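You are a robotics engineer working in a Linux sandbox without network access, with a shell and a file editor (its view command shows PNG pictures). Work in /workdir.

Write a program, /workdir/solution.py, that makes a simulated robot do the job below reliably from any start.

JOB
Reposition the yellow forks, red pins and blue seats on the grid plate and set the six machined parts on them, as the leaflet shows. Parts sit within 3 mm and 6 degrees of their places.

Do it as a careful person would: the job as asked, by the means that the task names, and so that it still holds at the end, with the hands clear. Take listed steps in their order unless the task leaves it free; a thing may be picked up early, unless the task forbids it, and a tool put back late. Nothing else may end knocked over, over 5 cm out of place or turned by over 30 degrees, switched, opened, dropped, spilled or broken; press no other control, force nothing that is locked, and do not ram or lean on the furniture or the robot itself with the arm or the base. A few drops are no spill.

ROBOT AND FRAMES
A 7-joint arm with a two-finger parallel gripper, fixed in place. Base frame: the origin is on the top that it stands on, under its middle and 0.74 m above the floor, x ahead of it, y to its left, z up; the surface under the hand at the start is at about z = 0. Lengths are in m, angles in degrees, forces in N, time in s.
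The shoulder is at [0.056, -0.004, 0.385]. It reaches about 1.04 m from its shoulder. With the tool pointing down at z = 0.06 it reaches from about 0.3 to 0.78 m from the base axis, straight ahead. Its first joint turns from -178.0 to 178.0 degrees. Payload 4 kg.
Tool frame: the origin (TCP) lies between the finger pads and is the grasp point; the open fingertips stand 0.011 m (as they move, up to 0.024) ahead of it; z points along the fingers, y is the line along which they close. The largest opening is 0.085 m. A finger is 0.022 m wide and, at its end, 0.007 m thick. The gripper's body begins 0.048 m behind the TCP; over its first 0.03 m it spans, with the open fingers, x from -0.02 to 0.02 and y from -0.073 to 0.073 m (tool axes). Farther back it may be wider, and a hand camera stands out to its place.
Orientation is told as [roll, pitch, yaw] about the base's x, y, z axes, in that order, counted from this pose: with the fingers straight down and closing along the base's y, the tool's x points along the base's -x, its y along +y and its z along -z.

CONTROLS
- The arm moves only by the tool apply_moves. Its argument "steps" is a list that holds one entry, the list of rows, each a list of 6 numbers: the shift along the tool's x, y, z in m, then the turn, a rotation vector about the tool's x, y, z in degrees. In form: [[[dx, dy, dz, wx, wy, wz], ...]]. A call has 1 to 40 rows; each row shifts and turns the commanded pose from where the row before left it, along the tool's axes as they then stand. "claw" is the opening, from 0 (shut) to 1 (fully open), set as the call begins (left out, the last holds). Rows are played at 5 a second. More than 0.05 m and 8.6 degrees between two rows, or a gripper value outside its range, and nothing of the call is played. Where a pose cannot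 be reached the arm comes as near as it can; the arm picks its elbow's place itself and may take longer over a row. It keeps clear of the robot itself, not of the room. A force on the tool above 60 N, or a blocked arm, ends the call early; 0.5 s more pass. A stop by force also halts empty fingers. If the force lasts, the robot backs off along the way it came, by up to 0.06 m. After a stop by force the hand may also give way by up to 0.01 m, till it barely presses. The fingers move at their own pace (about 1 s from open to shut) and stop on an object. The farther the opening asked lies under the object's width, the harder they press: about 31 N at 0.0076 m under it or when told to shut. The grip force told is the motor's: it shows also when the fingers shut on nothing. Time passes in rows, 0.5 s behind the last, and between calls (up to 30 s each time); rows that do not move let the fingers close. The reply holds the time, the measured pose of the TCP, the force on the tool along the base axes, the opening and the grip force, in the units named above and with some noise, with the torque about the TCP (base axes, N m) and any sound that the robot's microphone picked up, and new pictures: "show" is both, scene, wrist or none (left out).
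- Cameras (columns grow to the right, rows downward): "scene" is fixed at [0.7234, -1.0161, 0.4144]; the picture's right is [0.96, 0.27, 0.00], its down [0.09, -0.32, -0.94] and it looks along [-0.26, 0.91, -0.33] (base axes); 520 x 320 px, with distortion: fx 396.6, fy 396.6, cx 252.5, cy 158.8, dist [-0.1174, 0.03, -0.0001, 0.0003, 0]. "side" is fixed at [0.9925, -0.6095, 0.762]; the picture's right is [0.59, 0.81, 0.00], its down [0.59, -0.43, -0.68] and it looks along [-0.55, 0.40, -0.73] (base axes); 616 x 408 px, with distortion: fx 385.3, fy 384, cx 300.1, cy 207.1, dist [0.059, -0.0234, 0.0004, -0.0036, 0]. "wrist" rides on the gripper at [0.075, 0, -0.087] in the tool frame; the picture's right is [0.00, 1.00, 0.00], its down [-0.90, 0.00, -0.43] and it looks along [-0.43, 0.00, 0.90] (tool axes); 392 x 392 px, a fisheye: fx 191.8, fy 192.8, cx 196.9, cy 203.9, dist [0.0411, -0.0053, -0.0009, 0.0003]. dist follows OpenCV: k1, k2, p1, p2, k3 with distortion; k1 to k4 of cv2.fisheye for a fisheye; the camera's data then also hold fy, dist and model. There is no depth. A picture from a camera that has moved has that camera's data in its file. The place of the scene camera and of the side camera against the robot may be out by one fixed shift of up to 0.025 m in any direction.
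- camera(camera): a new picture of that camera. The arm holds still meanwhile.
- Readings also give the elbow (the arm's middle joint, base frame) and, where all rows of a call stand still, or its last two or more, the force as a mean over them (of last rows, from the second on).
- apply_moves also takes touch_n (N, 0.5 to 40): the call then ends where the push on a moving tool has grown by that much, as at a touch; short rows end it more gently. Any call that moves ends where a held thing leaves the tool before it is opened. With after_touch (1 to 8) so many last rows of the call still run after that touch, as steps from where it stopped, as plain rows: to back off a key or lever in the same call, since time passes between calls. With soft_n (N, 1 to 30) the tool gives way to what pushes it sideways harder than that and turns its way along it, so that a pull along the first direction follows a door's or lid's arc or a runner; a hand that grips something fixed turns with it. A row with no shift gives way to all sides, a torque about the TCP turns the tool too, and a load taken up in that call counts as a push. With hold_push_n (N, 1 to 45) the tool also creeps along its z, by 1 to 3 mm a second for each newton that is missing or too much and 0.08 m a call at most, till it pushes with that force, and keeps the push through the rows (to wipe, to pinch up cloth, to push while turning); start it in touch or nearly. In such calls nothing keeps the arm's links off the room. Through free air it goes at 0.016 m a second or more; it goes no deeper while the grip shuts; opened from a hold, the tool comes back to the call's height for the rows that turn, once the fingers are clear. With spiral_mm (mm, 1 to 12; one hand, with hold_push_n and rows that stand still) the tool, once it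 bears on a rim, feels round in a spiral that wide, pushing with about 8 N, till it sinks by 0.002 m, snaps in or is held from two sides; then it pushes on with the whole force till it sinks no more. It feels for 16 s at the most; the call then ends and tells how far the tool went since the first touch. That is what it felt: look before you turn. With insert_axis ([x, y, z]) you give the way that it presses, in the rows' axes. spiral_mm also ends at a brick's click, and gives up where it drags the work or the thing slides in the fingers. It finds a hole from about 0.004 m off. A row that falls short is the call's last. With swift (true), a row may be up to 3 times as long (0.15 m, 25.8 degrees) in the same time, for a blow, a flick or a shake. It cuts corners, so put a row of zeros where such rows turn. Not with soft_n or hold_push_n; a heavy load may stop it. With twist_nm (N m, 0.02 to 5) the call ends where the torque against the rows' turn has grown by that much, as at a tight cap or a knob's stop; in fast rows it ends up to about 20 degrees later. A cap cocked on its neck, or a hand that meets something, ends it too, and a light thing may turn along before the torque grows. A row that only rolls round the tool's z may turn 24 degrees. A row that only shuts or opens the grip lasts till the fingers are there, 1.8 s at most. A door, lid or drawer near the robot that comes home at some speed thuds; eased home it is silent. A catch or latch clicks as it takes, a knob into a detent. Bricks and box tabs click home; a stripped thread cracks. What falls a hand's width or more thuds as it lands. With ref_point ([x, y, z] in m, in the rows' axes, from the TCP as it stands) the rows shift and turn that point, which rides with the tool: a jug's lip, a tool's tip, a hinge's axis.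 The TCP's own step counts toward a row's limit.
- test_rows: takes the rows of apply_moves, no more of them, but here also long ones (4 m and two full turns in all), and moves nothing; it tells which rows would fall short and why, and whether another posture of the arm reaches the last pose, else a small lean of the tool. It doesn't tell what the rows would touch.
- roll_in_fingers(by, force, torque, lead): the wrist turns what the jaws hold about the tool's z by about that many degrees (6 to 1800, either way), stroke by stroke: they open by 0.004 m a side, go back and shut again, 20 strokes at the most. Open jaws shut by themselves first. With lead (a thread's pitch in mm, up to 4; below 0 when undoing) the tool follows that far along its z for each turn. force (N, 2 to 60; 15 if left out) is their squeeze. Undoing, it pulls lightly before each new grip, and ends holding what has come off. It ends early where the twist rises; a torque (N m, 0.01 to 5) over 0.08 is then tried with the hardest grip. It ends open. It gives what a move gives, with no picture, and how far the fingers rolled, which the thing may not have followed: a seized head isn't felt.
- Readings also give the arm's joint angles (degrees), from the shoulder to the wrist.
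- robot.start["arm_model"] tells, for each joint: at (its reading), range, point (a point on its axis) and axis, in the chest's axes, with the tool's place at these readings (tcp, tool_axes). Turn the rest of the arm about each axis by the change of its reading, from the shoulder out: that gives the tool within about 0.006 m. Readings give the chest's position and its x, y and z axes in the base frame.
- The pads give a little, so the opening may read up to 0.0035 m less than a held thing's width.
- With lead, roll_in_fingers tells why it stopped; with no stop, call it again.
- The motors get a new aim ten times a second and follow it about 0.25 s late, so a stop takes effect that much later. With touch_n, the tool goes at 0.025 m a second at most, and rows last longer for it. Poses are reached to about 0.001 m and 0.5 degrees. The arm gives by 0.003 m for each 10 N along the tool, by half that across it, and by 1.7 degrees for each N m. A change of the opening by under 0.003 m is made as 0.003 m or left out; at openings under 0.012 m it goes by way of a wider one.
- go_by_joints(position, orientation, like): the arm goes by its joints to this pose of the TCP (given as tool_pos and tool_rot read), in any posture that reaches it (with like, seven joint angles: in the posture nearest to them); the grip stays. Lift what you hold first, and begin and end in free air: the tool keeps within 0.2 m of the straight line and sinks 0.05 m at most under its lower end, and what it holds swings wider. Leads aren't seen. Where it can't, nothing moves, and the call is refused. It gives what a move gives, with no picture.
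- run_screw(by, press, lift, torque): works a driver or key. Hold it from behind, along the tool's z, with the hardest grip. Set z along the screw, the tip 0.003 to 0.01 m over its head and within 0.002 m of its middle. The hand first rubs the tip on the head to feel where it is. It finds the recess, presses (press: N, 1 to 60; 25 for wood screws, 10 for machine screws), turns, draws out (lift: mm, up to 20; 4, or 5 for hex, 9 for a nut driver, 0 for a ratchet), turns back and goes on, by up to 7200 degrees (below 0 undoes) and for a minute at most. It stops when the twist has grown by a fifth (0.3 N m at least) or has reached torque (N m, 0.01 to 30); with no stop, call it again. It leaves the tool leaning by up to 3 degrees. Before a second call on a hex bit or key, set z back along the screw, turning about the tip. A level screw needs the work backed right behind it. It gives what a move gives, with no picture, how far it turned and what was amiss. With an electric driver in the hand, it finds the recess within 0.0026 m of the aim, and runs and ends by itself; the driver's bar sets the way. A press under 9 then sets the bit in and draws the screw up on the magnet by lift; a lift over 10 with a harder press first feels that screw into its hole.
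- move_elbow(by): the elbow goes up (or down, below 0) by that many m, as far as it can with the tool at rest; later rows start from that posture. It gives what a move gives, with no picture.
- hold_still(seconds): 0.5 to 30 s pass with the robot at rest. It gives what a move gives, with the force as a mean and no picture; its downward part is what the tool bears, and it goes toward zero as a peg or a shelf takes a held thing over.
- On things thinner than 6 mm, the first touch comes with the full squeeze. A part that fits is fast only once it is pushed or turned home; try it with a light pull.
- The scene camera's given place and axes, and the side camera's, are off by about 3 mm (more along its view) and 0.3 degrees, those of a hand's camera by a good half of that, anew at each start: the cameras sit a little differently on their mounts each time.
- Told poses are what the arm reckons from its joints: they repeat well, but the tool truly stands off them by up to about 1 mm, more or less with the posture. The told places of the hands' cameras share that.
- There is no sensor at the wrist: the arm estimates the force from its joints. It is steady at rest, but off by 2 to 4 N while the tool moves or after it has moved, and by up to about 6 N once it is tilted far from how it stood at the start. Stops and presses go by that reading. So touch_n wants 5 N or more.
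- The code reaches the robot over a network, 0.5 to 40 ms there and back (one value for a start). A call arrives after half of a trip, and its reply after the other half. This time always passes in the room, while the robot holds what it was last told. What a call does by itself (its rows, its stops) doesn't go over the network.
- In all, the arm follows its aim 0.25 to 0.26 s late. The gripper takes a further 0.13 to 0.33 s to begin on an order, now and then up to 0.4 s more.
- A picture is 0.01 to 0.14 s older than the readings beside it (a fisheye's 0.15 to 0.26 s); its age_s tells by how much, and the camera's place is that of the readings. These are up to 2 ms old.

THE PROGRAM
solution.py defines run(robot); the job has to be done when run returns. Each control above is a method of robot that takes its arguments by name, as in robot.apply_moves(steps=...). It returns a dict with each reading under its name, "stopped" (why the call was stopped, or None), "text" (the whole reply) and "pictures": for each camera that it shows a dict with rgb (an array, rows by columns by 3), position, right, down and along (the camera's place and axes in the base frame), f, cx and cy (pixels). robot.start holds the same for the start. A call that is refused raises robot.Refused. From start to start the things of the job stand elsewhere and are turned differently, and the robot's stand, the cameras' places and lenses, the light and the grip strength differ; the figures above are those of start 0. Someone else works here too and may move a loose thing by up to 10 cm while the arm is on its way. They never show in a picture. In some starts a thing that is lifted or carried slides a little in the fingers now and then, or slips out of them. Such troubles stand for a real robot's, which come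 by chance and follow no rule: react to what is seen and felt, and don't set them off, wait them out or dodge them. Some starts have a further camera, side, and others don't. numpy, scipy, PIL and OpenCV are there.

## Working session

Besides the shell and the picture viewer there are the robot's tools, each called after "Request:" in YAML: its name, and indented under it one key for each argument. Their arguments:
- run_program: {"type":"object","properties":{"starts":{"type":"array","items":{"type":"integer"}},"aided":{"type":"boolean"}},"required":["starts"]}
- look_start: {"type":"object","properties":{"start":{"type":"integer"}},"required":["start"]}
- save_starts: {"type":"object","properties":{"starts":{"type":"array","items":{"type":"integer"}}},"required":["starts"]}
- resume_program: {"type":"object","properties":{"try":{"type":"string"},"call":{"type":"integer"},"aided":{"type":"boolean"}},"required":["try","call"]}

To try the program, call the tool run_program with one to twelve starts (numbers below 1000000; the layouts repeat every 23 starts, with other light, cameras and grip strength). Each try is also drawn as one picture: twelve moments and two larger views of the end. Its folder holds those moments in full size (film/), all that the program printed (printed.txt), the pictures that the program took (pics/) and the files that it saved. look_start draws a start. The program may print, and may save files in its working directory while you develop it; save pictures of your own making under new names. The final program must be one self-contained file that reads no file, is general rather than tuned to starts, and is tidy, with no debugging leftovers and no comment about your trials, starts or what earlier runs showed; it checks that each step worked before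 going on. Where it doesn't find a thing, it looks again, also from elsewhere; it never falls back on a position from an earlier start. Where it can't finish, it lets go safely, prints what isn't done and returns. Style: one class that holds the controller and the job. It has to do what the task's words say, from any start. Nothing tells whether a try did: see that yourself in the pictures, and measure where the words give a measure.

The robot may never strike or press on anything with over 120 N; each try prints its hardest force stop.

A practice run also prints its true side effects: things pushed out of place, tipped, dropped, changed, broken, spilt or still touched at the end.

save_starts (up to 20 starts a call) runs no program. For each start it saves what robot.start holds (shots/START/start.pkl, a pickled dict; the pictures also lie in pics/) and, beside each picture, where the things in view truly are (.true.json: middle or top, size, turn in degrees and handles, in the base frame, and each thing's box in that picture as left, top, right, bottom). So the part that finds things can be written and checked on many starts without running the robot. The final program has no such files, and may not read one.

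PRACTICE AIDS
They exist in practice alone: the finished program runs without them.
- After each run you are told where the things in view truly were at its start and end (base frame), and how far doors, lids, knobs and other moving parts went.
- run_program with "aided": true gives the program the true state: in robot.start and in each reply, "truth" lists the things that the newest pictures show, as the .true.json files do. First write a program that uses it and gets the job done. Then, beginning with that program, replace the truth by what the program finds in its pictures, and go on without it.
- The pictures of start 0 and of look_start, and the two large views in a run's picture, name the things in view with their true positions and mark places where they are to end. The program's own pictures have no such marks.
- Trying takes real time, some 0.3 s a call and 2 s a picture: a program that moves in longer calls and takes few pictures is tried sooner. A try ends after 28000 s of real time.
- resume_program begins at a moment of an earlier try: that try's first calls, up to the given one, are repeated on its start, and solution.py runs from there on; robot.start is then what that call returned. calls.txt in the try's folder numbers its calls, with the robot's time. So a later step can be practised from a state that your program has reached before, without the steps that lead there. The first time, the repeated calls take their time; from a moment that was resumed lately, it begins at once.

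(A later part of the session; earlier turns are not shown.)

Request:
run_program:
  starts: [69000,92001,115002,138006,161009,184010,207011,460000,483001,506006,529009,552010]

```text
start 69000: the program ran to its end; ended at 816 s after 394 calls; force stops 0; side effects: none; picture: runs/042_start69000/film.png
truly, at the start (base frame, m): yellow fork middle [0.406, -0.347, 0.018], turned 158.0 degrees; yellow fork middle [0.494, -0.363, 0.018], turned 58.0 degrees; red locating pin middle [0.661, -0.216, 0.031], turned -60.0 degrees; red locating pin middle [0.381, 0.068, 0.012], turned 53.0 degrees; red locating pin middle [0.424, -0.255, 0.024], turned 0.0 degrees; red locating pin middle [0.815, -0.209, 0.024], turned 173.0 degrees; blue seat middle [0.386, 0.125, 0.018], turned 133.0 degrees; blue seat middle [0.687, -0.073, 0.018], turned 69.0 degrees; blue seat middle [0.373, -0.198, 0.019], turned 137.0 degrees; brass shaft middle [0.292, 0.181, 0.012], turned -55.0 degrees; pillow block middle [0.324, 0.038, 0.022], turned 30.0 degrees; black tie bar middle [0.173, -0.025, 0.008], turned -50.0 degrees; brass bush middle [0.755, -0.405, 0.02], turned -8.0 degrees; steel bush middle [0.701, -0.358, 0.02], turned 176.0 degrees; nylon bush middle [0.861, -0.316, 0.02], turned -75.0 degrees; leaflet middle [0.785, 0.049, 0.133], turned -49.0 degrees
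truly, at the end (base frame, m): yellow fork middle [0.552, -0.065, 0.045], turned 45.0 degrees; yellow fork middle [0.473, 0.015, 0.045], turned -135.0 degrees; red locating pin middle [0.407, -0.13, 0.031], turned 152.0 degrees; red locating pin middle [0.534, -0.173, 0.031], turned 49.0 degrees; red locating pin middle [0.364, -0.088, 0.031], turned 1.0 degrees; red locating pin middle [0.45, -0.173, 0.031], turned 54.0 degrees; blue seat middle [0.661, -0.131, 0.025], turned 83.0 degrees; blue seat middle [0.746, -0.216, 0.025], turned -32.0 degrees; blue seat middle [0.661, -0.216, 0.025], turned -81.0 degrees; brass shaft middle [0.513, -0.025, 0.066], turned 135.0 degrees; pillow block middle [0.386, -0.11, 0.058], turned -45.0 degrees; black tie bar middle [0.493, -0.173, 0.044], turned 0.0 degrees; brass bush middle [0.662, -0.13, 0.052], turned -33.0 degrees; steel bush middle [0.661, -0.216, 0.052], turned 176.0 degrees; nylon bush middle [0.747, -0.215, 0.052], turned 60.0 degrees; leaflet middle [0.785, 0.049, 0.133], turned -49.0 degrees
Trying again: the brass bush slipped.
Trying again: the nylon bush slipped.
All is in place.

start 92001: the program ran to its end; ended at 2831 s after 815 calls; force stops 0; side effects: none; picture: runs/042_start92001/film.png
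truly, at the start (base frame, m): yellow fork middle [0.3, -0.049, 0.045], turned 180.0 degrees; yellow fork middle [0.3, -0.109, 0.045], turned 180.0 degrees; red locating pin middle [0.706, -0.17, 0.024], turned 17.0 degrees; red locating pin middle [0.477, 0.065, 0.024], turned 94.0 degrees; red locating pin middle [0.384, 0.031, 0.024], turned 28.0 degrees; red locating pin middle [0.644, -0.323, 0.012], turned 0.0 degrees; blue seat middle [0.876, -0.087, 0.018], turned -148.0 degrees; blue seat middle [0.77, 0.085, 0.018], turned 151.0 degrees; blue seat middle [0.332, 0.154, 0.018], turned 172.0 degrees; brass shaft middle [0.769, -0.189, 0.012], turned -94.0 degrees; pillow block middle [0.882, -0.211, 0.022], turned 157.0 degrees; black tie bar middle [0.713, -0.077, 0.008], turned 94.0 degrees; brass bush middle [0.396, 0.105, 0.02], turned 91.0 degrees; steel bush middle [0.189, 0.115, 0.02], turned 44.0 degrees; nylon bush middle [0.21, -0.239, 0.02], turned 143.0 degrees; leaflet middle [0.471, -0.452, 0.133], turned -177.0 degrees
truly, at the end (base frame, m): yellow fork middle [0.613, 0.111, 0.018], turned 180.0 degrees; yellow fork middle [0.3, -0.109, 0.045], turned 180.0 degrees; red locating pin middle [0.706, -0.17, 0.024], turned 17.0 degrees; red locating pin middle [0.477, 0.065, 0.024], turned 94.0 degrees; red locating pin middle [0.384, 0.031, 0.024], turned 28.0 degrees; red locating pin middle [0.644, -0.323, 0.012], turned 0.0 degrees; blue seat middle [0.876, -0.087, 0.018], turned -148.0 degrees; blue seat middle [0.77, 0.085, 0.018], turned 151.0 degrees; blue seat middle [0.332, 0.154, 0.018], turned 172.0 degrees; brass shaft middle [0.769, -0.189, 0.012], turned -94.0 degrees; pillow block middle [0.882, -0.211, 0.022], turned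 157.0 degrees; black tie bar middle [0.713, -0.077, 0.008], turned 94.0 degrees; brass bush middle [0.396, 0.105, 0.02], turned 91.0 degrees; steel bush middle [0.189, 0.115, 0.02], turned 44.0 degrees; nylon bush middle [0.21, -0.239, 0.02], turned 143.0 degrees
Trying again: the fork did not go onto its place.
Trying again: the fork did not go onto its place.
Trying again: the fork did not go onto its place.
Trying again: the fork did not go onto its place.
Trying again: the fork did not go onto its place.
Trying again: the fork did not go onto its place.
Trying again: the fork did not go onto its place.
Trying again: the fork did not go onto its place.
Stopping: the fork would not go on.
Not done: fork at A3-A4, fork at C3-C4, pin at A1, pin at B1, pin at C1, pin at D2, seat at E4, seat at F3, seat at G4, pillow block at A1-B1, tie bar at C1-D2, shaft at A3-C4, brass bush at E4, steel bush at F3, nylon bush at G4.

start 115002: the program ran to its end; ended at 728 s after 379 calls; force stops 0; side effects: none; picture: runs/042_start115002/film.png
truly, at the start (base frame, m): yellow fork middle [0.108, 0.407, 0.018], turned 108.0 degrees; yellow fork middle [0.3, 0.191, 0.045], turned 180.0 degrees; red locating pin middle [0.448, 0.027, 0.024], turned -89.0 degrees; red locating pin middle [0.715, 0.156, 0.024], turned -82.0 degrees; red locating pin middle [0.568, 0.018, 0.024], turned -18.0 degrees; red locating pin middle [0.521, 0.42, 0.024], turned -92.0 degrees; blue seat middle [0.453, 0.326, 0.019], turned 1.0 degrees; blue seat middle [0.689, 0.012, 0.019], turned 34.0 degrees; blue seat middle [0.359, 0.313, 0.018], turned 129.0 degrees; brass shaft middle [0.794, 0.054, 0.012], turned 102.0 degrees; pillow block middle [0.821, 0.178,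 0.022], turned -159.0 degrees; black tie bar middle [0.784, 0.318, 0.008], turned -44.0 degrees; brass bush middle [0.054, 0.376, 0.02], turned -37.0 degrees; steel bush middle [0.202, 0.176, 0.02], turned -148.0 degrees; nylon bush middle [0.203, 0.093, 0.02], turned -161.0 degrees; leaflet middle [0.537, -0.129, 0.133], turned -177.0 degrees
truly, at the end (base frame, m): yellow fork middle [0.626, 0.105, 0.045], turned 90.0 degrees; yellow fork middle [0.514, 0.105, 0.045], turned -90.0 degrees; red locating pin middle [0.63, 0.255, 0.031], turned 2.0 degrees; red locating pin middle [0.45, 0.195, 0.031], turned -154.0 degrees; red locating pin middle [0.571, 0.255, 0.031], turned -121.0 degrees; red locating pin middle [0.51, 0.255, 0.031], turned 11.0 degrees; blue seat middle [0.39, 0.075, 0.025], turned -162.0 degrees; blue seat middle [0.33, 0.135, 0.025], turned -146.0 degrees; blue seat middle [0.27, 0.075, 0.025], turned 54.0 degrees; brass shaft middle [0.571, 0.106, 0.066], turned 0.0 degrees; pillow block middle [0.601, 0.256, 0.058], turned 180.0 degrees; black tie bar middle [0.48, 0.226, 0.044], turned -135.0 degrees; brass bush middle [0.391, 0.075, 0.052], turned -25.0 degrees; steel bush middle [0.33, 0.136, 0.052], turned -89.0 degrees; nylon bush middle [0.271, 0.076, 0.052], turned -48.0 degrees; leaflet middle [0.537, -0.129, 0.133], turned -177.0 degrees
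Trying again: the pin slipped.
All is in place.

start 138006: the program ran to its end; ended at 786 s after 404 calls; force stops 0; side effects: none; picture: runs/042_start138006/film.png
truly, at the start (base frame, m): yellow fork middle [0.683, 0.001, 0.018], turned -48.0 degrees; yellow fork middle [0.75, 0.159, 0.045], turned 0.0 degrees; red locating pin middle [0.49, 0.0, 0.012], turned 19.0 degrees; red locating pin middle [0.655, 0.364, 0.012], turned -5.0 degrees; red locating pin middle [0.618, 0.03, 0.012], turned 117.0 degrees; red locating pin middle [0.863, 0.115, 0.024], turned -120.0 degrees; blue seat middle [0.384, 0.024, 0.019], turned 176.0 degrees; blue seat middle [0.374, 0.329, 0.018], turned 179.0 degrees; blue seat middle [0.582, 0.349, 0.019], turned -3.0 degrees; brass shaft middle [0.262, 0.441, 0.012], turned 26.0 degrees; pillow block middle [0.322, 0.151, 0.022], turned 95.0 degrees; black tie bar middle [0.265, 0.033, 0.008], turned -80.0 degrees; brass bush middle [0.791, -0.069, 0.02], turned 178.0 degrees; steel bush middle [0.928, 0.052, 0.02], turned 8.0 degrees; nylon bush middle [0.926, 0.168, 0.02], turned -23.0 degrees; leaflet middle [0.609, 0.509, 0.133], turned 0.0 degrees
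truly, at the end (base frame, m): yellow fork middle [0.536, 0.245, 0.045], turned 90.0 degrees; yellow fork middle [0.424, 0.245, 0.045], turned -90.0 degrees; red locating pin middle [0.54, 0.095, 0.031], turned 170.0 degrees; red locating pin middle [0.6, 0.155, 0.031], turned -125.0 degrees; red locating pin middle [0.42, 0.095, 0.031], turned 51.0 degrees; red locating pin middle [0.48, 0.095, 0.031], turned -12.0 degrees; blue seat middle [0.66, 0.275, 0.025], turned -51.0 degrees; blue seat middle [0.78, 0.275, 0.025], turned 73.0 degrees; blue seat middle [0.72, 0.216, 0.025], turned -143.0 degrees; brass shaft middle [0.481, 0.245, 0.066], turned 0.0 degrees; pillow block middle [0.451, 0.096, 0.058], turned 0.0 degrees; black tie bar middle [0.571, 0.126, 0.044], turned 45.0 degrees; brass bush middle [0.66, 0.275, 0.052], turned 179.0 degrees; steel bush middle [0.721, 0.216, 0.052], turned -7.0 degrees; nylon bush middle [0.781, 0.275, 0.052], turned -39.0 degrees; leaflet middle [0.609, 0.509, 0.133], turned 0.0 degrees
All is in place.

start 161009: the program ran to its end; ended at 719 s after 366 calls; force stops 0; side effects: none; picture: runs/042_start161009/film.png
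truly, at the start (base frame, m): yellow fork middle [0.75, 0.199, 0.045], turned 0.0 degrees; yellow fork middle [0.98, 0.1, 0.018], turned -56.0 degrees; red locating pin middle [0.311, 0.239, 0.024], turned -14.0 degrees; red locating pin middle [0.316, 0.158, 0.024], turned 7.0 degrees; red locating pin middle [0.532, 0.114, 0.012], turned 175.0 degrees; red locating pin middle [0.643, 0.124, 0.024], turned 92.0 degrees; blue seat middle [0.578, 0.429, 0.018], turned 40.0 degrees; blue seat middle [0.196, 0.391, 0.018], turned -12.0 degrees; blue seat middle [0.738, 0.446, 0.019], turned 6.0 degrees; brass shaft middle [0.218, 0.256, 0.012], turned -168.0 degrees; pillow block middle [0.299, 0.384, 0.022], turned -145.0 degrees; black tie bar middle [0.577, 0.049, 0.008], turned -61.0 degrees; brass bush middle [0.785, 0.046, 0.02], turned 150.0 degrees; steel bush middle [0.671, 0.075, 0.02], turned 81.0 degrees; nylon bush middle [0.855, 0.204, 0.02], turned 170.0 degrees
truly, at the end (base frame, m): yellow fork middle [0.536, 0.346, 0.045], turned 90.0 degrees; yellow fork middle [0.424, 0.345, 0.045], turned -90.0 degrees; red locating pin middle [0.48, 0.196, 0.031], turned -15.0 degrees; red locating pin middle [0.42, 0.196, 0.031], turned -25.0 degrees; red locating pin middle [0.54, 0.195, 0.031], turned -95.0 degrees; red locating pin middle [0.6, 0.255, 0.031], turned 88.0 degrees; blue seat middle [0.78, 0.376, 0.025], turned -20.0 degrees; blue seat middle [0.66, 0.375, 0.025], turned 90.0 degrees; blue seat middle [0.72, 0.316, 0.025], turned -40.0 degrees; brass shaft middle [0.479, 0.346, 0.066], turned -180.0 degrees; pillow block middle [0.45, 0.196, 0.058], turned 180.0 degrees; black tie bar middle [0.57, 0.225, 0.044], turned -135.0 degrees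; brass bush middle [0.66, 0.374, 0.052], turned 91.0 degrees; steel bush middle [0.72, 0.316, 0.052], turned 80.0 degrees; nylon bush middle [0.78, 0.376, 0.052], turned 167.0 degrees; leaflet middle [0.726, 0.591, 0.133], turned -2.0 degrees
Trying again: the seat slipped.
All is in place.

start 184010: the program ran to its end; ended at 604 s after 313 calls; force stops 0; side effects: none; picture: runs/042_start184010/film.png
truly, at the start (base frame, m): yellow fork middle [0.35, 0.201, 0.045], turned 180.0 degrees; yellow fork middle [0.337, 0.277, 0.041], turned 132.0 degrees; red locating pin middle [0.666, -0.024, 0.024], turned 107.0 degrees; red locating pin middle [0.533, 0.3, 0.024], turned -13.0 degrees; red locating pin middle [0.738, 0.185, 0.024], turned 126.0 degrees; red locating pin middle [0.542, 0.391, 0.024], turned -166.0 degrees; blue seat middle [0.497, -0.049, 0.019], turned 3.0 degrees; blue seat middle [0.426, 0.265, 0.018], turned 67.0 degrees; blue seat middle [0.408, -0.029, 0.018], turned -33.0 degrees; brass shaft middle [0.876, 0.13, 0.012], turned -86.0 degrees; pillow block middle [0.783, 0.067, 0.022], turned 67.0 degrees; black tie bar middle [0.777, 0.306, 0.008], turned 144.0 degrees; brass bush middle [0.149, 0.268, 0.02], turned -122.0 degrees; steel bush middle [0.182, 0.159, 0.02], turned 177.0 degrees; nylon bush middle [0.282, -0.033, 0.02], turned 120.0 degrees
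truly, at the end (base frame, m): yellow fork middle [0.676, 0.055, 0.045], turned 90.0 degrees; yellow fork middle [0.564, 0.055, 0.045], turned -91.0 degrees; red locating pin middle [0.62, 0.205, 0.031], turned 15.0 degrees; red locating pin middle [0.56, 0.205, 0.031], turned -15.0 degrees; red locating pin middle [0.68, 0.205, 0.031], turned 122.0 degrees; red locating pin middle [0.501, 0.145, 0.031], turned -167.0 degrees; blue seat middle [0.38, 0.085, 0.025], turned -138.0 degrees; blue seat middle [0.32, 0.025, 0.025], turned -9.0 degrees; blue seat middle [0.44, 0.025, 0.025], turned -30.0 degrees; brass shaft middle [0.62, 0.056, 0.066], turned -180.0 degrees; pillow block middle [0.651, 0.205, 0.058], turned 180.0 degrees; black tie bar middle [0.531, 0.176, 0.044], turned 45.0 degrees; brass bush middle [0.44, 0.025, 0.052], turned -106.0 degrees; steel bush middle [0.38, 0.085, 0.052], turned -93.0 degrees; nylon bush middle [0.321, 0.025, 0.052], turned -165.0 degrees; leaflet middle [0.406, -0.188, 0.133], turned -175.0 degrees
All is in place.

start 207011: the program ran to its end; ended at 882 s after 438 calls; force stops 0; side effects: none; picture: runs/042_start207011/film.png
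truly, at the start (base frame, m): yellow fork middle [0.35, 0.251, 0.045], turned 180.0 degrees; yellow fork middle [0.35, 0.191, 0.045], turned 180.0 degrees; red locating pin middle [0.506, -0.001, 0.012], turned 178.0 degrees; red locating pin middle [0.543, 0.373, 0.024], turned -163.0 degrees; red locating pin middle [0.637, -0.007, 0.012], turned -180.0 degrees; red locating pin middle [0.269, 0.022, 0.024], turned 16.0 degrees; blue seat middle [0.453, -0.004, 0.019], turned 3.0 degrees; blue seat middle [0.735, -0.012, 0.018], turned -41.0 degrees; blue seat middle [0.301, 0.315, 0.018], turned -145.0 degrees; brass shaft middle [0.721, 0.317, 0.012], turned -175.0 degrees; pillow block middle [0.86, 0.103, 0.022], turned -15.0 degrees; black tie bar middle [0.772, 0.412, 0.008], turned -10.0 degrees; brass bush middle [0.382, 0.365, 0.02], turned 53.0 degrees; steel bush middle [0.253, 0.12, 0.02], turned 161.0 degrees; nylon bush middle [0.221, 0.329, 0.02], turned 145.0 degrees
truly, at the end (base frame, m): yellow fork middle [0.564, 0.105, 0.045], turned -90.0 degrees; yellow fork middle [0.676, 0.105, 0.045], turned 90.0 degrees; red locating pin middle [0.5, 0.195, 0.031], turned 91.0 degrees; red locating pin middle [0.62, 0.255, 0.031], turned -99.0 degrees; red locating pin middle [0.56, 0.255, 0.031], turned -71.0 degrees; red locating pin middle [0.68, 0.254, 0.031], turned 153.0 degrees; blue seat middle [0.38, 0.135, 0.025], turned -124.0 degrees; blue seat middle [0.32, 0.075, 0.025], turned -65.0 degrees; blue seat middle [0.44, 0.075, 0.025], turned -171.0 degrees; brass shaft middle [0.621, 0.105, 0.066], turned -180.0 degrees; pillow block middle [0.651, 0.254, 0.058], turned 0.0 degrees; black tie bar middle [0.53, 0.226, 0.044], turned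 45.0 degrees; brass bush middle [0.44, 0.075, 0.052], turned -171.0 degrees; steel bush middle [0.38, 0.136, 0.052], turned -94.0 degrees; nylon bush middle [0.32, 0.075, 0.052], turned 44.0 degrees; leaflet middle [0.432, -0.123, 0.133], turned 178.0 degrees
Trying again: the pin slipped.
Trying again: the pin slipped.
All is in place.

start 460000: the program ran to its end; ended at 657 s after 329 calls; force stops 0; side effects: none; picture: runs/042_start460000/film.png
truly, at the start (base frame, m): yellow fork middle [0.406, -0.347, 0.018], turned 158.0 degrees; yellow fork middle [0.494, -0.363, 0.018], turned 58.0 degrees; red locating pin middle [0.661, -0.216, 0.031], turned -60.0 degrees; red locating pin middle [0.381, 0.068, 0.012], turned 53.0 degrees; red locating pin middle [0.424, -0.255, 0.024], turned 0.0 degrees; red locating pin middle [0.815, -0.209, 0.024], turned 173.0 degrees; blue seat middle [0.386, 0.125, 0.018], turned 133.0 degrees; blue seat middle [0.687, -0.073, 0.018], turned 69.0 degrees; blue seat middle [0.373, -0.198, 0.019], turned 137.0 degrees; brass shaft middle [0.292, 0.181, 0.012], turned -55.0 degrees; pillow block middle [0.324, 0.038, 0.022], turned 30.0 degrees; black tie bar middle [0.173, -0.025, 0.008], turned -50.0 degrees; brass bush middle [0.755, -0.405, 0.02], turned -8.0 degrees; steel bush middle [0.701, -0.358, 0.02], turned 176.0 degrees; nylon bush middle [0.861, -0.316, 0.02], turned -75.0 degrees
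truly, at the end (base frame, m): yellow fork middle [0.552, -0.064, 0.045], turned 45.0 degrees; yellow fork middle [0.473, 0.015, 0.045], turned -136.0 degrees; red locating pin middle [0.365, -0.088, 0.031], turned -74.0 degrees; red locating pin middle [0.534, -0.173, 0.031], turned 48.0 degrees; red locating pin middle [0.407, -0.131, 0.031], turned -133.0 degrees; red locating pin middle [0.45, -0.173, 0.031], turned 82.0 degrees; blue seat middle [0.661, -0.131, 0.025], turned 91.0 degrees; blue seat middle [0.746, -0.216, 0.025], turned 174.0 degrees; blue seat middle [0.662, -0.216, 0.025], turned -83.0 degrees; brass shaft middle [0.513, -0.024, 0.066], turned 135.0 degrees; pillow block middle [0.386, -0.11, 0.058], turned -45.0 degrees; black tie bar middle [0.493, -0.174, 0.044], turned 0.0 degrees; brass bush middle [0.662, -0.131, 0.052], turned -25.0 degrees; steel bush middle [0.662, -0.216, 0.052], turned 175.0 degrees; nylon bush middle [0.747, -0.215, 0.052], turned -104.0 degrees; leaflet middle [0.785, 0.049, 0.133], turned -49.0 degrees
All is in place.

start 483001: the program ran to its end; ended at 784 s after 421 calls; force stops 0; side effects: none; picture: runs/042_start483001/film.png
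truly, at the start (base frame, m): yellow fork middle [0.3, -0.049, 0.045], turned 180.0 degrees; yellow fork middle [0.3, -0.109, 0.045], turned 180.0 degrees; red locating pin middle [0.706, -0.17, 0.024], turned 17.0 degrees; red locating pin middle [0.477, 0.065, 0.024], turned 94.0 degrees; red locating pin middle [0.384, 0.031, 0.024], turned 28.0 degrees; red locating pin middle [0.644, -0.323, 0.012], turned 0.0 degrees; blue seat middle [0.876, -0.087, 0.018], turned -148.0 degrees; blue seat middle [0.77, 0.085, 0.018], turned 151.0 degrees; blue seat middle [0.332, 0.154, 0.018], turned 172.0 degrees; brass shaft middle [0.769, -0.189, 0.012], turned -94.0 degrees; pillow block middle [0.882, -0.211, 0.022], turned 157.0 degrees; black tie bar middle [0.713, -0.077, 0.008], turned 94.0 degrees; brass bush middle [0.396, 0.105, 0.02], turned 91.0 degrees; steel bush middle [0.189, 0.115, 0.02], turned 44.0 degrees; nylon bush middle [0.21, -0.239, 0.02], turned 143.0 degrees
truly, at the end (base frame, m): yellow fork middle [0.626, -0.195, 0.045], turned 90.0 degrees; yellow fork middle [0.514, -0.195, 0.045], turned -90.0 degrees; red locating pin middle [0.51, -0.045, 0.031], turned 152.0 degrees; red locating pin middle [0.57, -0.045, 0.031], turned -87.0 degrees; red locating pin middle [0.63, -0.045, 0.031], turned -122.0 degrees; red locating pin middle [0.45, -0.105, 0.031], turned -86.0 degrees; blue seat middle [0.27, -0.226, 0.025], turned 74.0 degrees; blue seat middle [0.33, -0.165, 0.025], turned -136.0 degrees; blue seat middle [0.39, -0.226, 0.025], turned -80.0 degrees; brass shaft middle [0.57, -0.196, 0.066], turned 0.0 degrees; pillow block middle [0.601, -0.045, 0.058], turned 180.0 degrees; black tie bar middle [0.48, -0.076, 0.044],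 turned -135.0 degrees; brass bush middle [0.391, -0.226, 0.052], turned -8.0 degrees; steel bush middle [0.33, -0.166, 0.052], turned -106.0 degrees; nylon bush middle [0.271, -0.226, 0.052], turned 55.0 degrees; leaflet middle [0.471, -0.452, 0.133], turned -177.0 degrees
Trying again: the pin slipped.
Trying again: the seat slipped.
Trying again: the arm was stopped on its way.
All is in place.

start 506006: the program ran to its end; ended at 803 s after 428 calls; force stops 0; side effects: none; picture: runs/042_start506006/film.png
truly, at the start (base frame, m): yellow fork middle [0.683, 0.001, 0.018], turned -48.0 degrees; yellow fork middle [0.75, 0.159, 0.045], turned 0.0 degrees; red locating pin middle [0.49, 0.0, 0.012], turned 19.0 degrees; red locating pin middle [0.655, 0.364, 0.012], turned -5.0 degrees; red locating pin middle [0.618, 0.03, 0.012], turned 117.0 degrees; red locating pin middle [0.863, 0.115, 0.024], turned -120.0 degrees; blue seat middle [0.384, 0.024, 0.019], turned 176.0 degrees; blue seat middle [0.374, 0.329, 0.018], turned 179.0 degrees; blue seat middle [0.582, 0.349, 0.019], turned -3.0 degrees; brass shaft middle [0.262, 0.441, 0.012], turned 26.0 degrees; pillow block middle [0.322, 0.151, 0.022], turned 95.0 degrees; black tie bar middle [0.265, 0.033, 0.008], turned -80.0 degrees; brass bush middle [0.791, -0.069, 0.02], turned 178.0 degrees; steel bush middle [0.928, 0.052, 0.02], turned 8.0 degrees; nylon bush middle [0.926, 0.168, 0.02], turned -23.0 degrees; leaflet middle [0.609, 0.509, 0.133], turned 0.0 degrees
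truly, at the end (base frame, m): yellow fork middle [0.536, 0.245, 0.045], turned 90.0 degrees; yellow fork middle [0.424, 0.245, 0.045], turned -90.0 degrees; red locating pin middle [0.54, 0.096, 0.031], turned 169.0 degrees; red locating pin middle [0.6, 0.156, 0.031], turned -123.0 degrees; red locating pin middle [0.42, 0.096, 0.031], turned 51.0 degrees; red locating pin middle [0.48, 0.095, 0.031], turned 166.0 degrees; blue seat middle [0.66, 0.275, 0.025], turned -53.0 degrees; blue seat middle [0.78, 0.276, 0.025], turned 74.0 degrees; blue seat middle [0.72, 0.216, 0.025], turned -143.0 degrees; brass shaft middle [0.48, 0.245, 0.066], turned 0.0 degrees; pillow block middle [0.451, 0.096, 0.058], turned 0.0 degrees; black tie bar middle [0.57, 0.125, 0.044], turned -135.0 degrees; brass bush middle [0.661, 0.275, 0.052], turned 179.0 degrees; steel bush middle [0.721, 0.216, 0.052], turned -6.0 degrees; nylon bush middle [0.781, 0.276, 0.052], turned -51.0 degrees; leaflet middle [0.609, 0.509, 0.133], turned 0.0 degrees
All is in place.

start 529009: the program ran to its end; ended at 772 s after 389 calls; force stops 0; side effects: none; picture: runs/042_start529009/film.png
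truly, at the start (base frame, m): yellow fork middle [0.75, 0.199, 0.045], turned 0.0 degrees; yellow fork middle [0.98, 0.099, 0.018], turned -56.0 degrees; red locating pin middle [0.311, 0.239, 0.024], turned -14.0 degrees; red locating pin middle [0.316, 0.158, 0.024], turned 7.0 degrees; red locating pin middle [0.532, 0.114, 0.012], turned 175.0 degrees; red locating pin middle [0.643, 0.124, 0.024], turned 92.0 degrees; blue seat middle [0.578, 0.429, 0.018], turned 40.0 degrees; blue seat middle [0.196, 0.391, 0.018], turned -12.0 degrees; blue seat middle [0.738, 0.445, 0.019], turned 6.0 degrees; brass shaft middle [0.218, 0.256, 0.012], turned -168.0 degrees; pillow block middle [0.299, 0.384, 0.022], turned -145.0 degrees; black tie bar middle [0.577, 0.049, 0.008], turned -61.0 degrees; brass bush middle [0.785, 0.046, 0.02], turned 150.0 degrees; steel bush middle [0.671, 0.075, 0.02], turned 81.0 degrees; nylon bush middle [0.855, 0.204, 0.02], turned 170.0 degrees
truly, at the end (base frame, m): yellow fork middle [0.536, 0.345, 0.045], turned 90.0 degrees; yellow fork middle [0.424, 0.345, 0.045], turned -90.0 degrees; red locating pin middle [0.48, 0.195, 0.031], turned -109.0 degrees; red locating pin middle [0.42, 0.195, 0.031], turned -30.0 degrees; red locating pin middle [0.54, 0.195, 0.031], turned -70.0 degrees; red locating pin middle [0.6, 0.255, 0.031], turned -176.0 degrees; blue seat middle [0.78, 0.375, 0.025], turned -35.0 degrees; blue seat middle [0.66, 0.375, 0.025], turned 93.0 degrees; blue seat middle [0.72, 0.315, 0.025], turned -37.0 degrees; brass shaft middle [0.48, 0.345, 0.066], turned 180.0 degrees; pillow block middle [0.451, 0.195, 0.058], turned -180.0 degrees; black tie bar middle [0.57, 0.225, 0.044], turned -135.0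 degrees; brass bush middle [0.66, 0.375, 0.052], turned 82.0 degrees; steel bush middle [0.72, 0.315, 0.052], turned 80.0 degrees; nylon bush middle [0.781, 0.376, 0.052], turned 167.0 degrees; leaflet middle [0.726, 0.59, 0.133], turned -2.0 degrees
Trying again: the pin slipped.
All is in place.

start 552010: the program ran to its end; ended at 760 s after 387 calls; force stops 0; side effects: none; picture: runs/042_start552010/film.png
truly, at the start (base frame, m): yellow fork middle [0.35, 0.201, 0.045], turned 180.0 degrees; yellow fork middle [0.337, 0.277, 0.041], turned 132.0 degrees; red locating pin middle [0.666, -0.024, 0.024], turned 107.0 degrees; red locating pin middle [0.533, 0.3, 0.024], turned -13.0 degrees; red locating pin middle [0.738, 0.185, 0.024], turned 126.0 degrees; red locating pin middle [0.542, 0.391, 0.024], turned -166.0 degrees; blue seat middle [0.497, -0.049, 0.019], turned 3.0 degrees; blue seat middle [0.426, 0.265, 0.018], turned 67.0 degrees; blue seat middle [0.408, -0.029, 0.018], turned -33.0 degrees; brass shaft middle [0.876, 0.13, 0.012], turned -86.0 degrees; pillow block middle [0.783, 0.067, 0.022], turned 67.0 degrees; black tie bar middle [0.777, 0.306, 0.008], turned 144.0 degrees; brass bush middle [0.149, 0.268, 0.02], turned -122.0 degrees; steel bush middle [0.182, 0.159, 0.02], turned 177.0 degrees; nylon bush middle [0.282, -0.033, 0.02], turned 120.0 degrees; leaflet middle [0.406, -0.188, 0.133], turned -175.0 degrees
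truly, at the end (base frame, m): yellow fork middle [0.676, 0.054, 0.045], turned 90.0 degrees; yellow fork middle [0.564, 0.055, 0.045], turned -90.0 degrees; red locating pin middle [0.62, 0.205, 0.031], turned 18.0 degrees; red locating pin middle [0.501, 0.145, 0.031], turned -12.0 degrees; red locating pin middle [0.68, 0.205, 0.031], turned 126.0 degrees; red locating pin middle [0.56, 0.205, 0.031], turned -164.0 degrees; blue seat middle [0.44, 0.025, 0.025], turned -156.0 degrees; blue seat middle [0.32, 0.025, 0.025], turned 3.0 degrees; blue seat middle [0.38, 0.085, 0.025], turned -51.0 degrees; brass shaft middle [0.619, 0.055, 0.066], turned 0.0 degrees; pillow block middle [0.651, 0.205, 0.058], turned 180.0 degrees; black tie bar middle [0.53, 0.175, 0.044], turned -135.0 degrees; brass bush middle [0.44, 0.025, 0.052], turned -109.0 degrees; steel bush middle [0.38, 0.086, 0.052], turned -92.0 degrees; nylon bush middle [0.321, 0.026, 0.052], turned -166.0 degrees; leaflet middle [0.406, -0.188, 0.133], turned -175.0 degrees
Trying again: the seat slipped.
Trying again: the tie bar slipped.
Trying again: the shaft slipped.
All is in place.
```

```bash
cd /workdir && cmp solution.py cache/solution_040.py && echo same; ls runs/042_start92001 | head -20; cat runs/042_start92001/printed.txt | head -40; wc -l src/*.py
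```

```text
same
calls.txt
film
film.png
pics
printed.txt
solution.py
Trying again: the fork did not go onto its place.
Trying again: the fork did not go onto its place.
Trying again: the fork did not go onto its place.
Trying again: the fork did not go onto its place.
Trying again: the fork did not go onto its place.
Trying again: the fork did not go onto its place.
Trying again: the fork did not go onto its place.
Trying again: the fork did not go onto its place.
Stopping: the fork would not go on.
Not done: fork at A3-A4, fork at C3-C4, pin at A1, pin at B1, pin at C1, pin at D2, seat at E4, seat at F3, seat at G4, pillow block at A1-B1, tie bar at C1-D2, shaft at A3-C4, brass bush at E4, steel bush at F3, nylon bush at G4.
    95 src/a_head.py
   136 src/b_shapes.py
    61 src/c_cam.py
   123 src/d_plate.py
   180 src/e_fit.py
   341 src/f_find.py
   189 src/g_arm.py
   284 src/h_plan.py
   415 src/k_ctl.py
   373 src/l_job.py
     4 src/z_run.py
  2201 total
```

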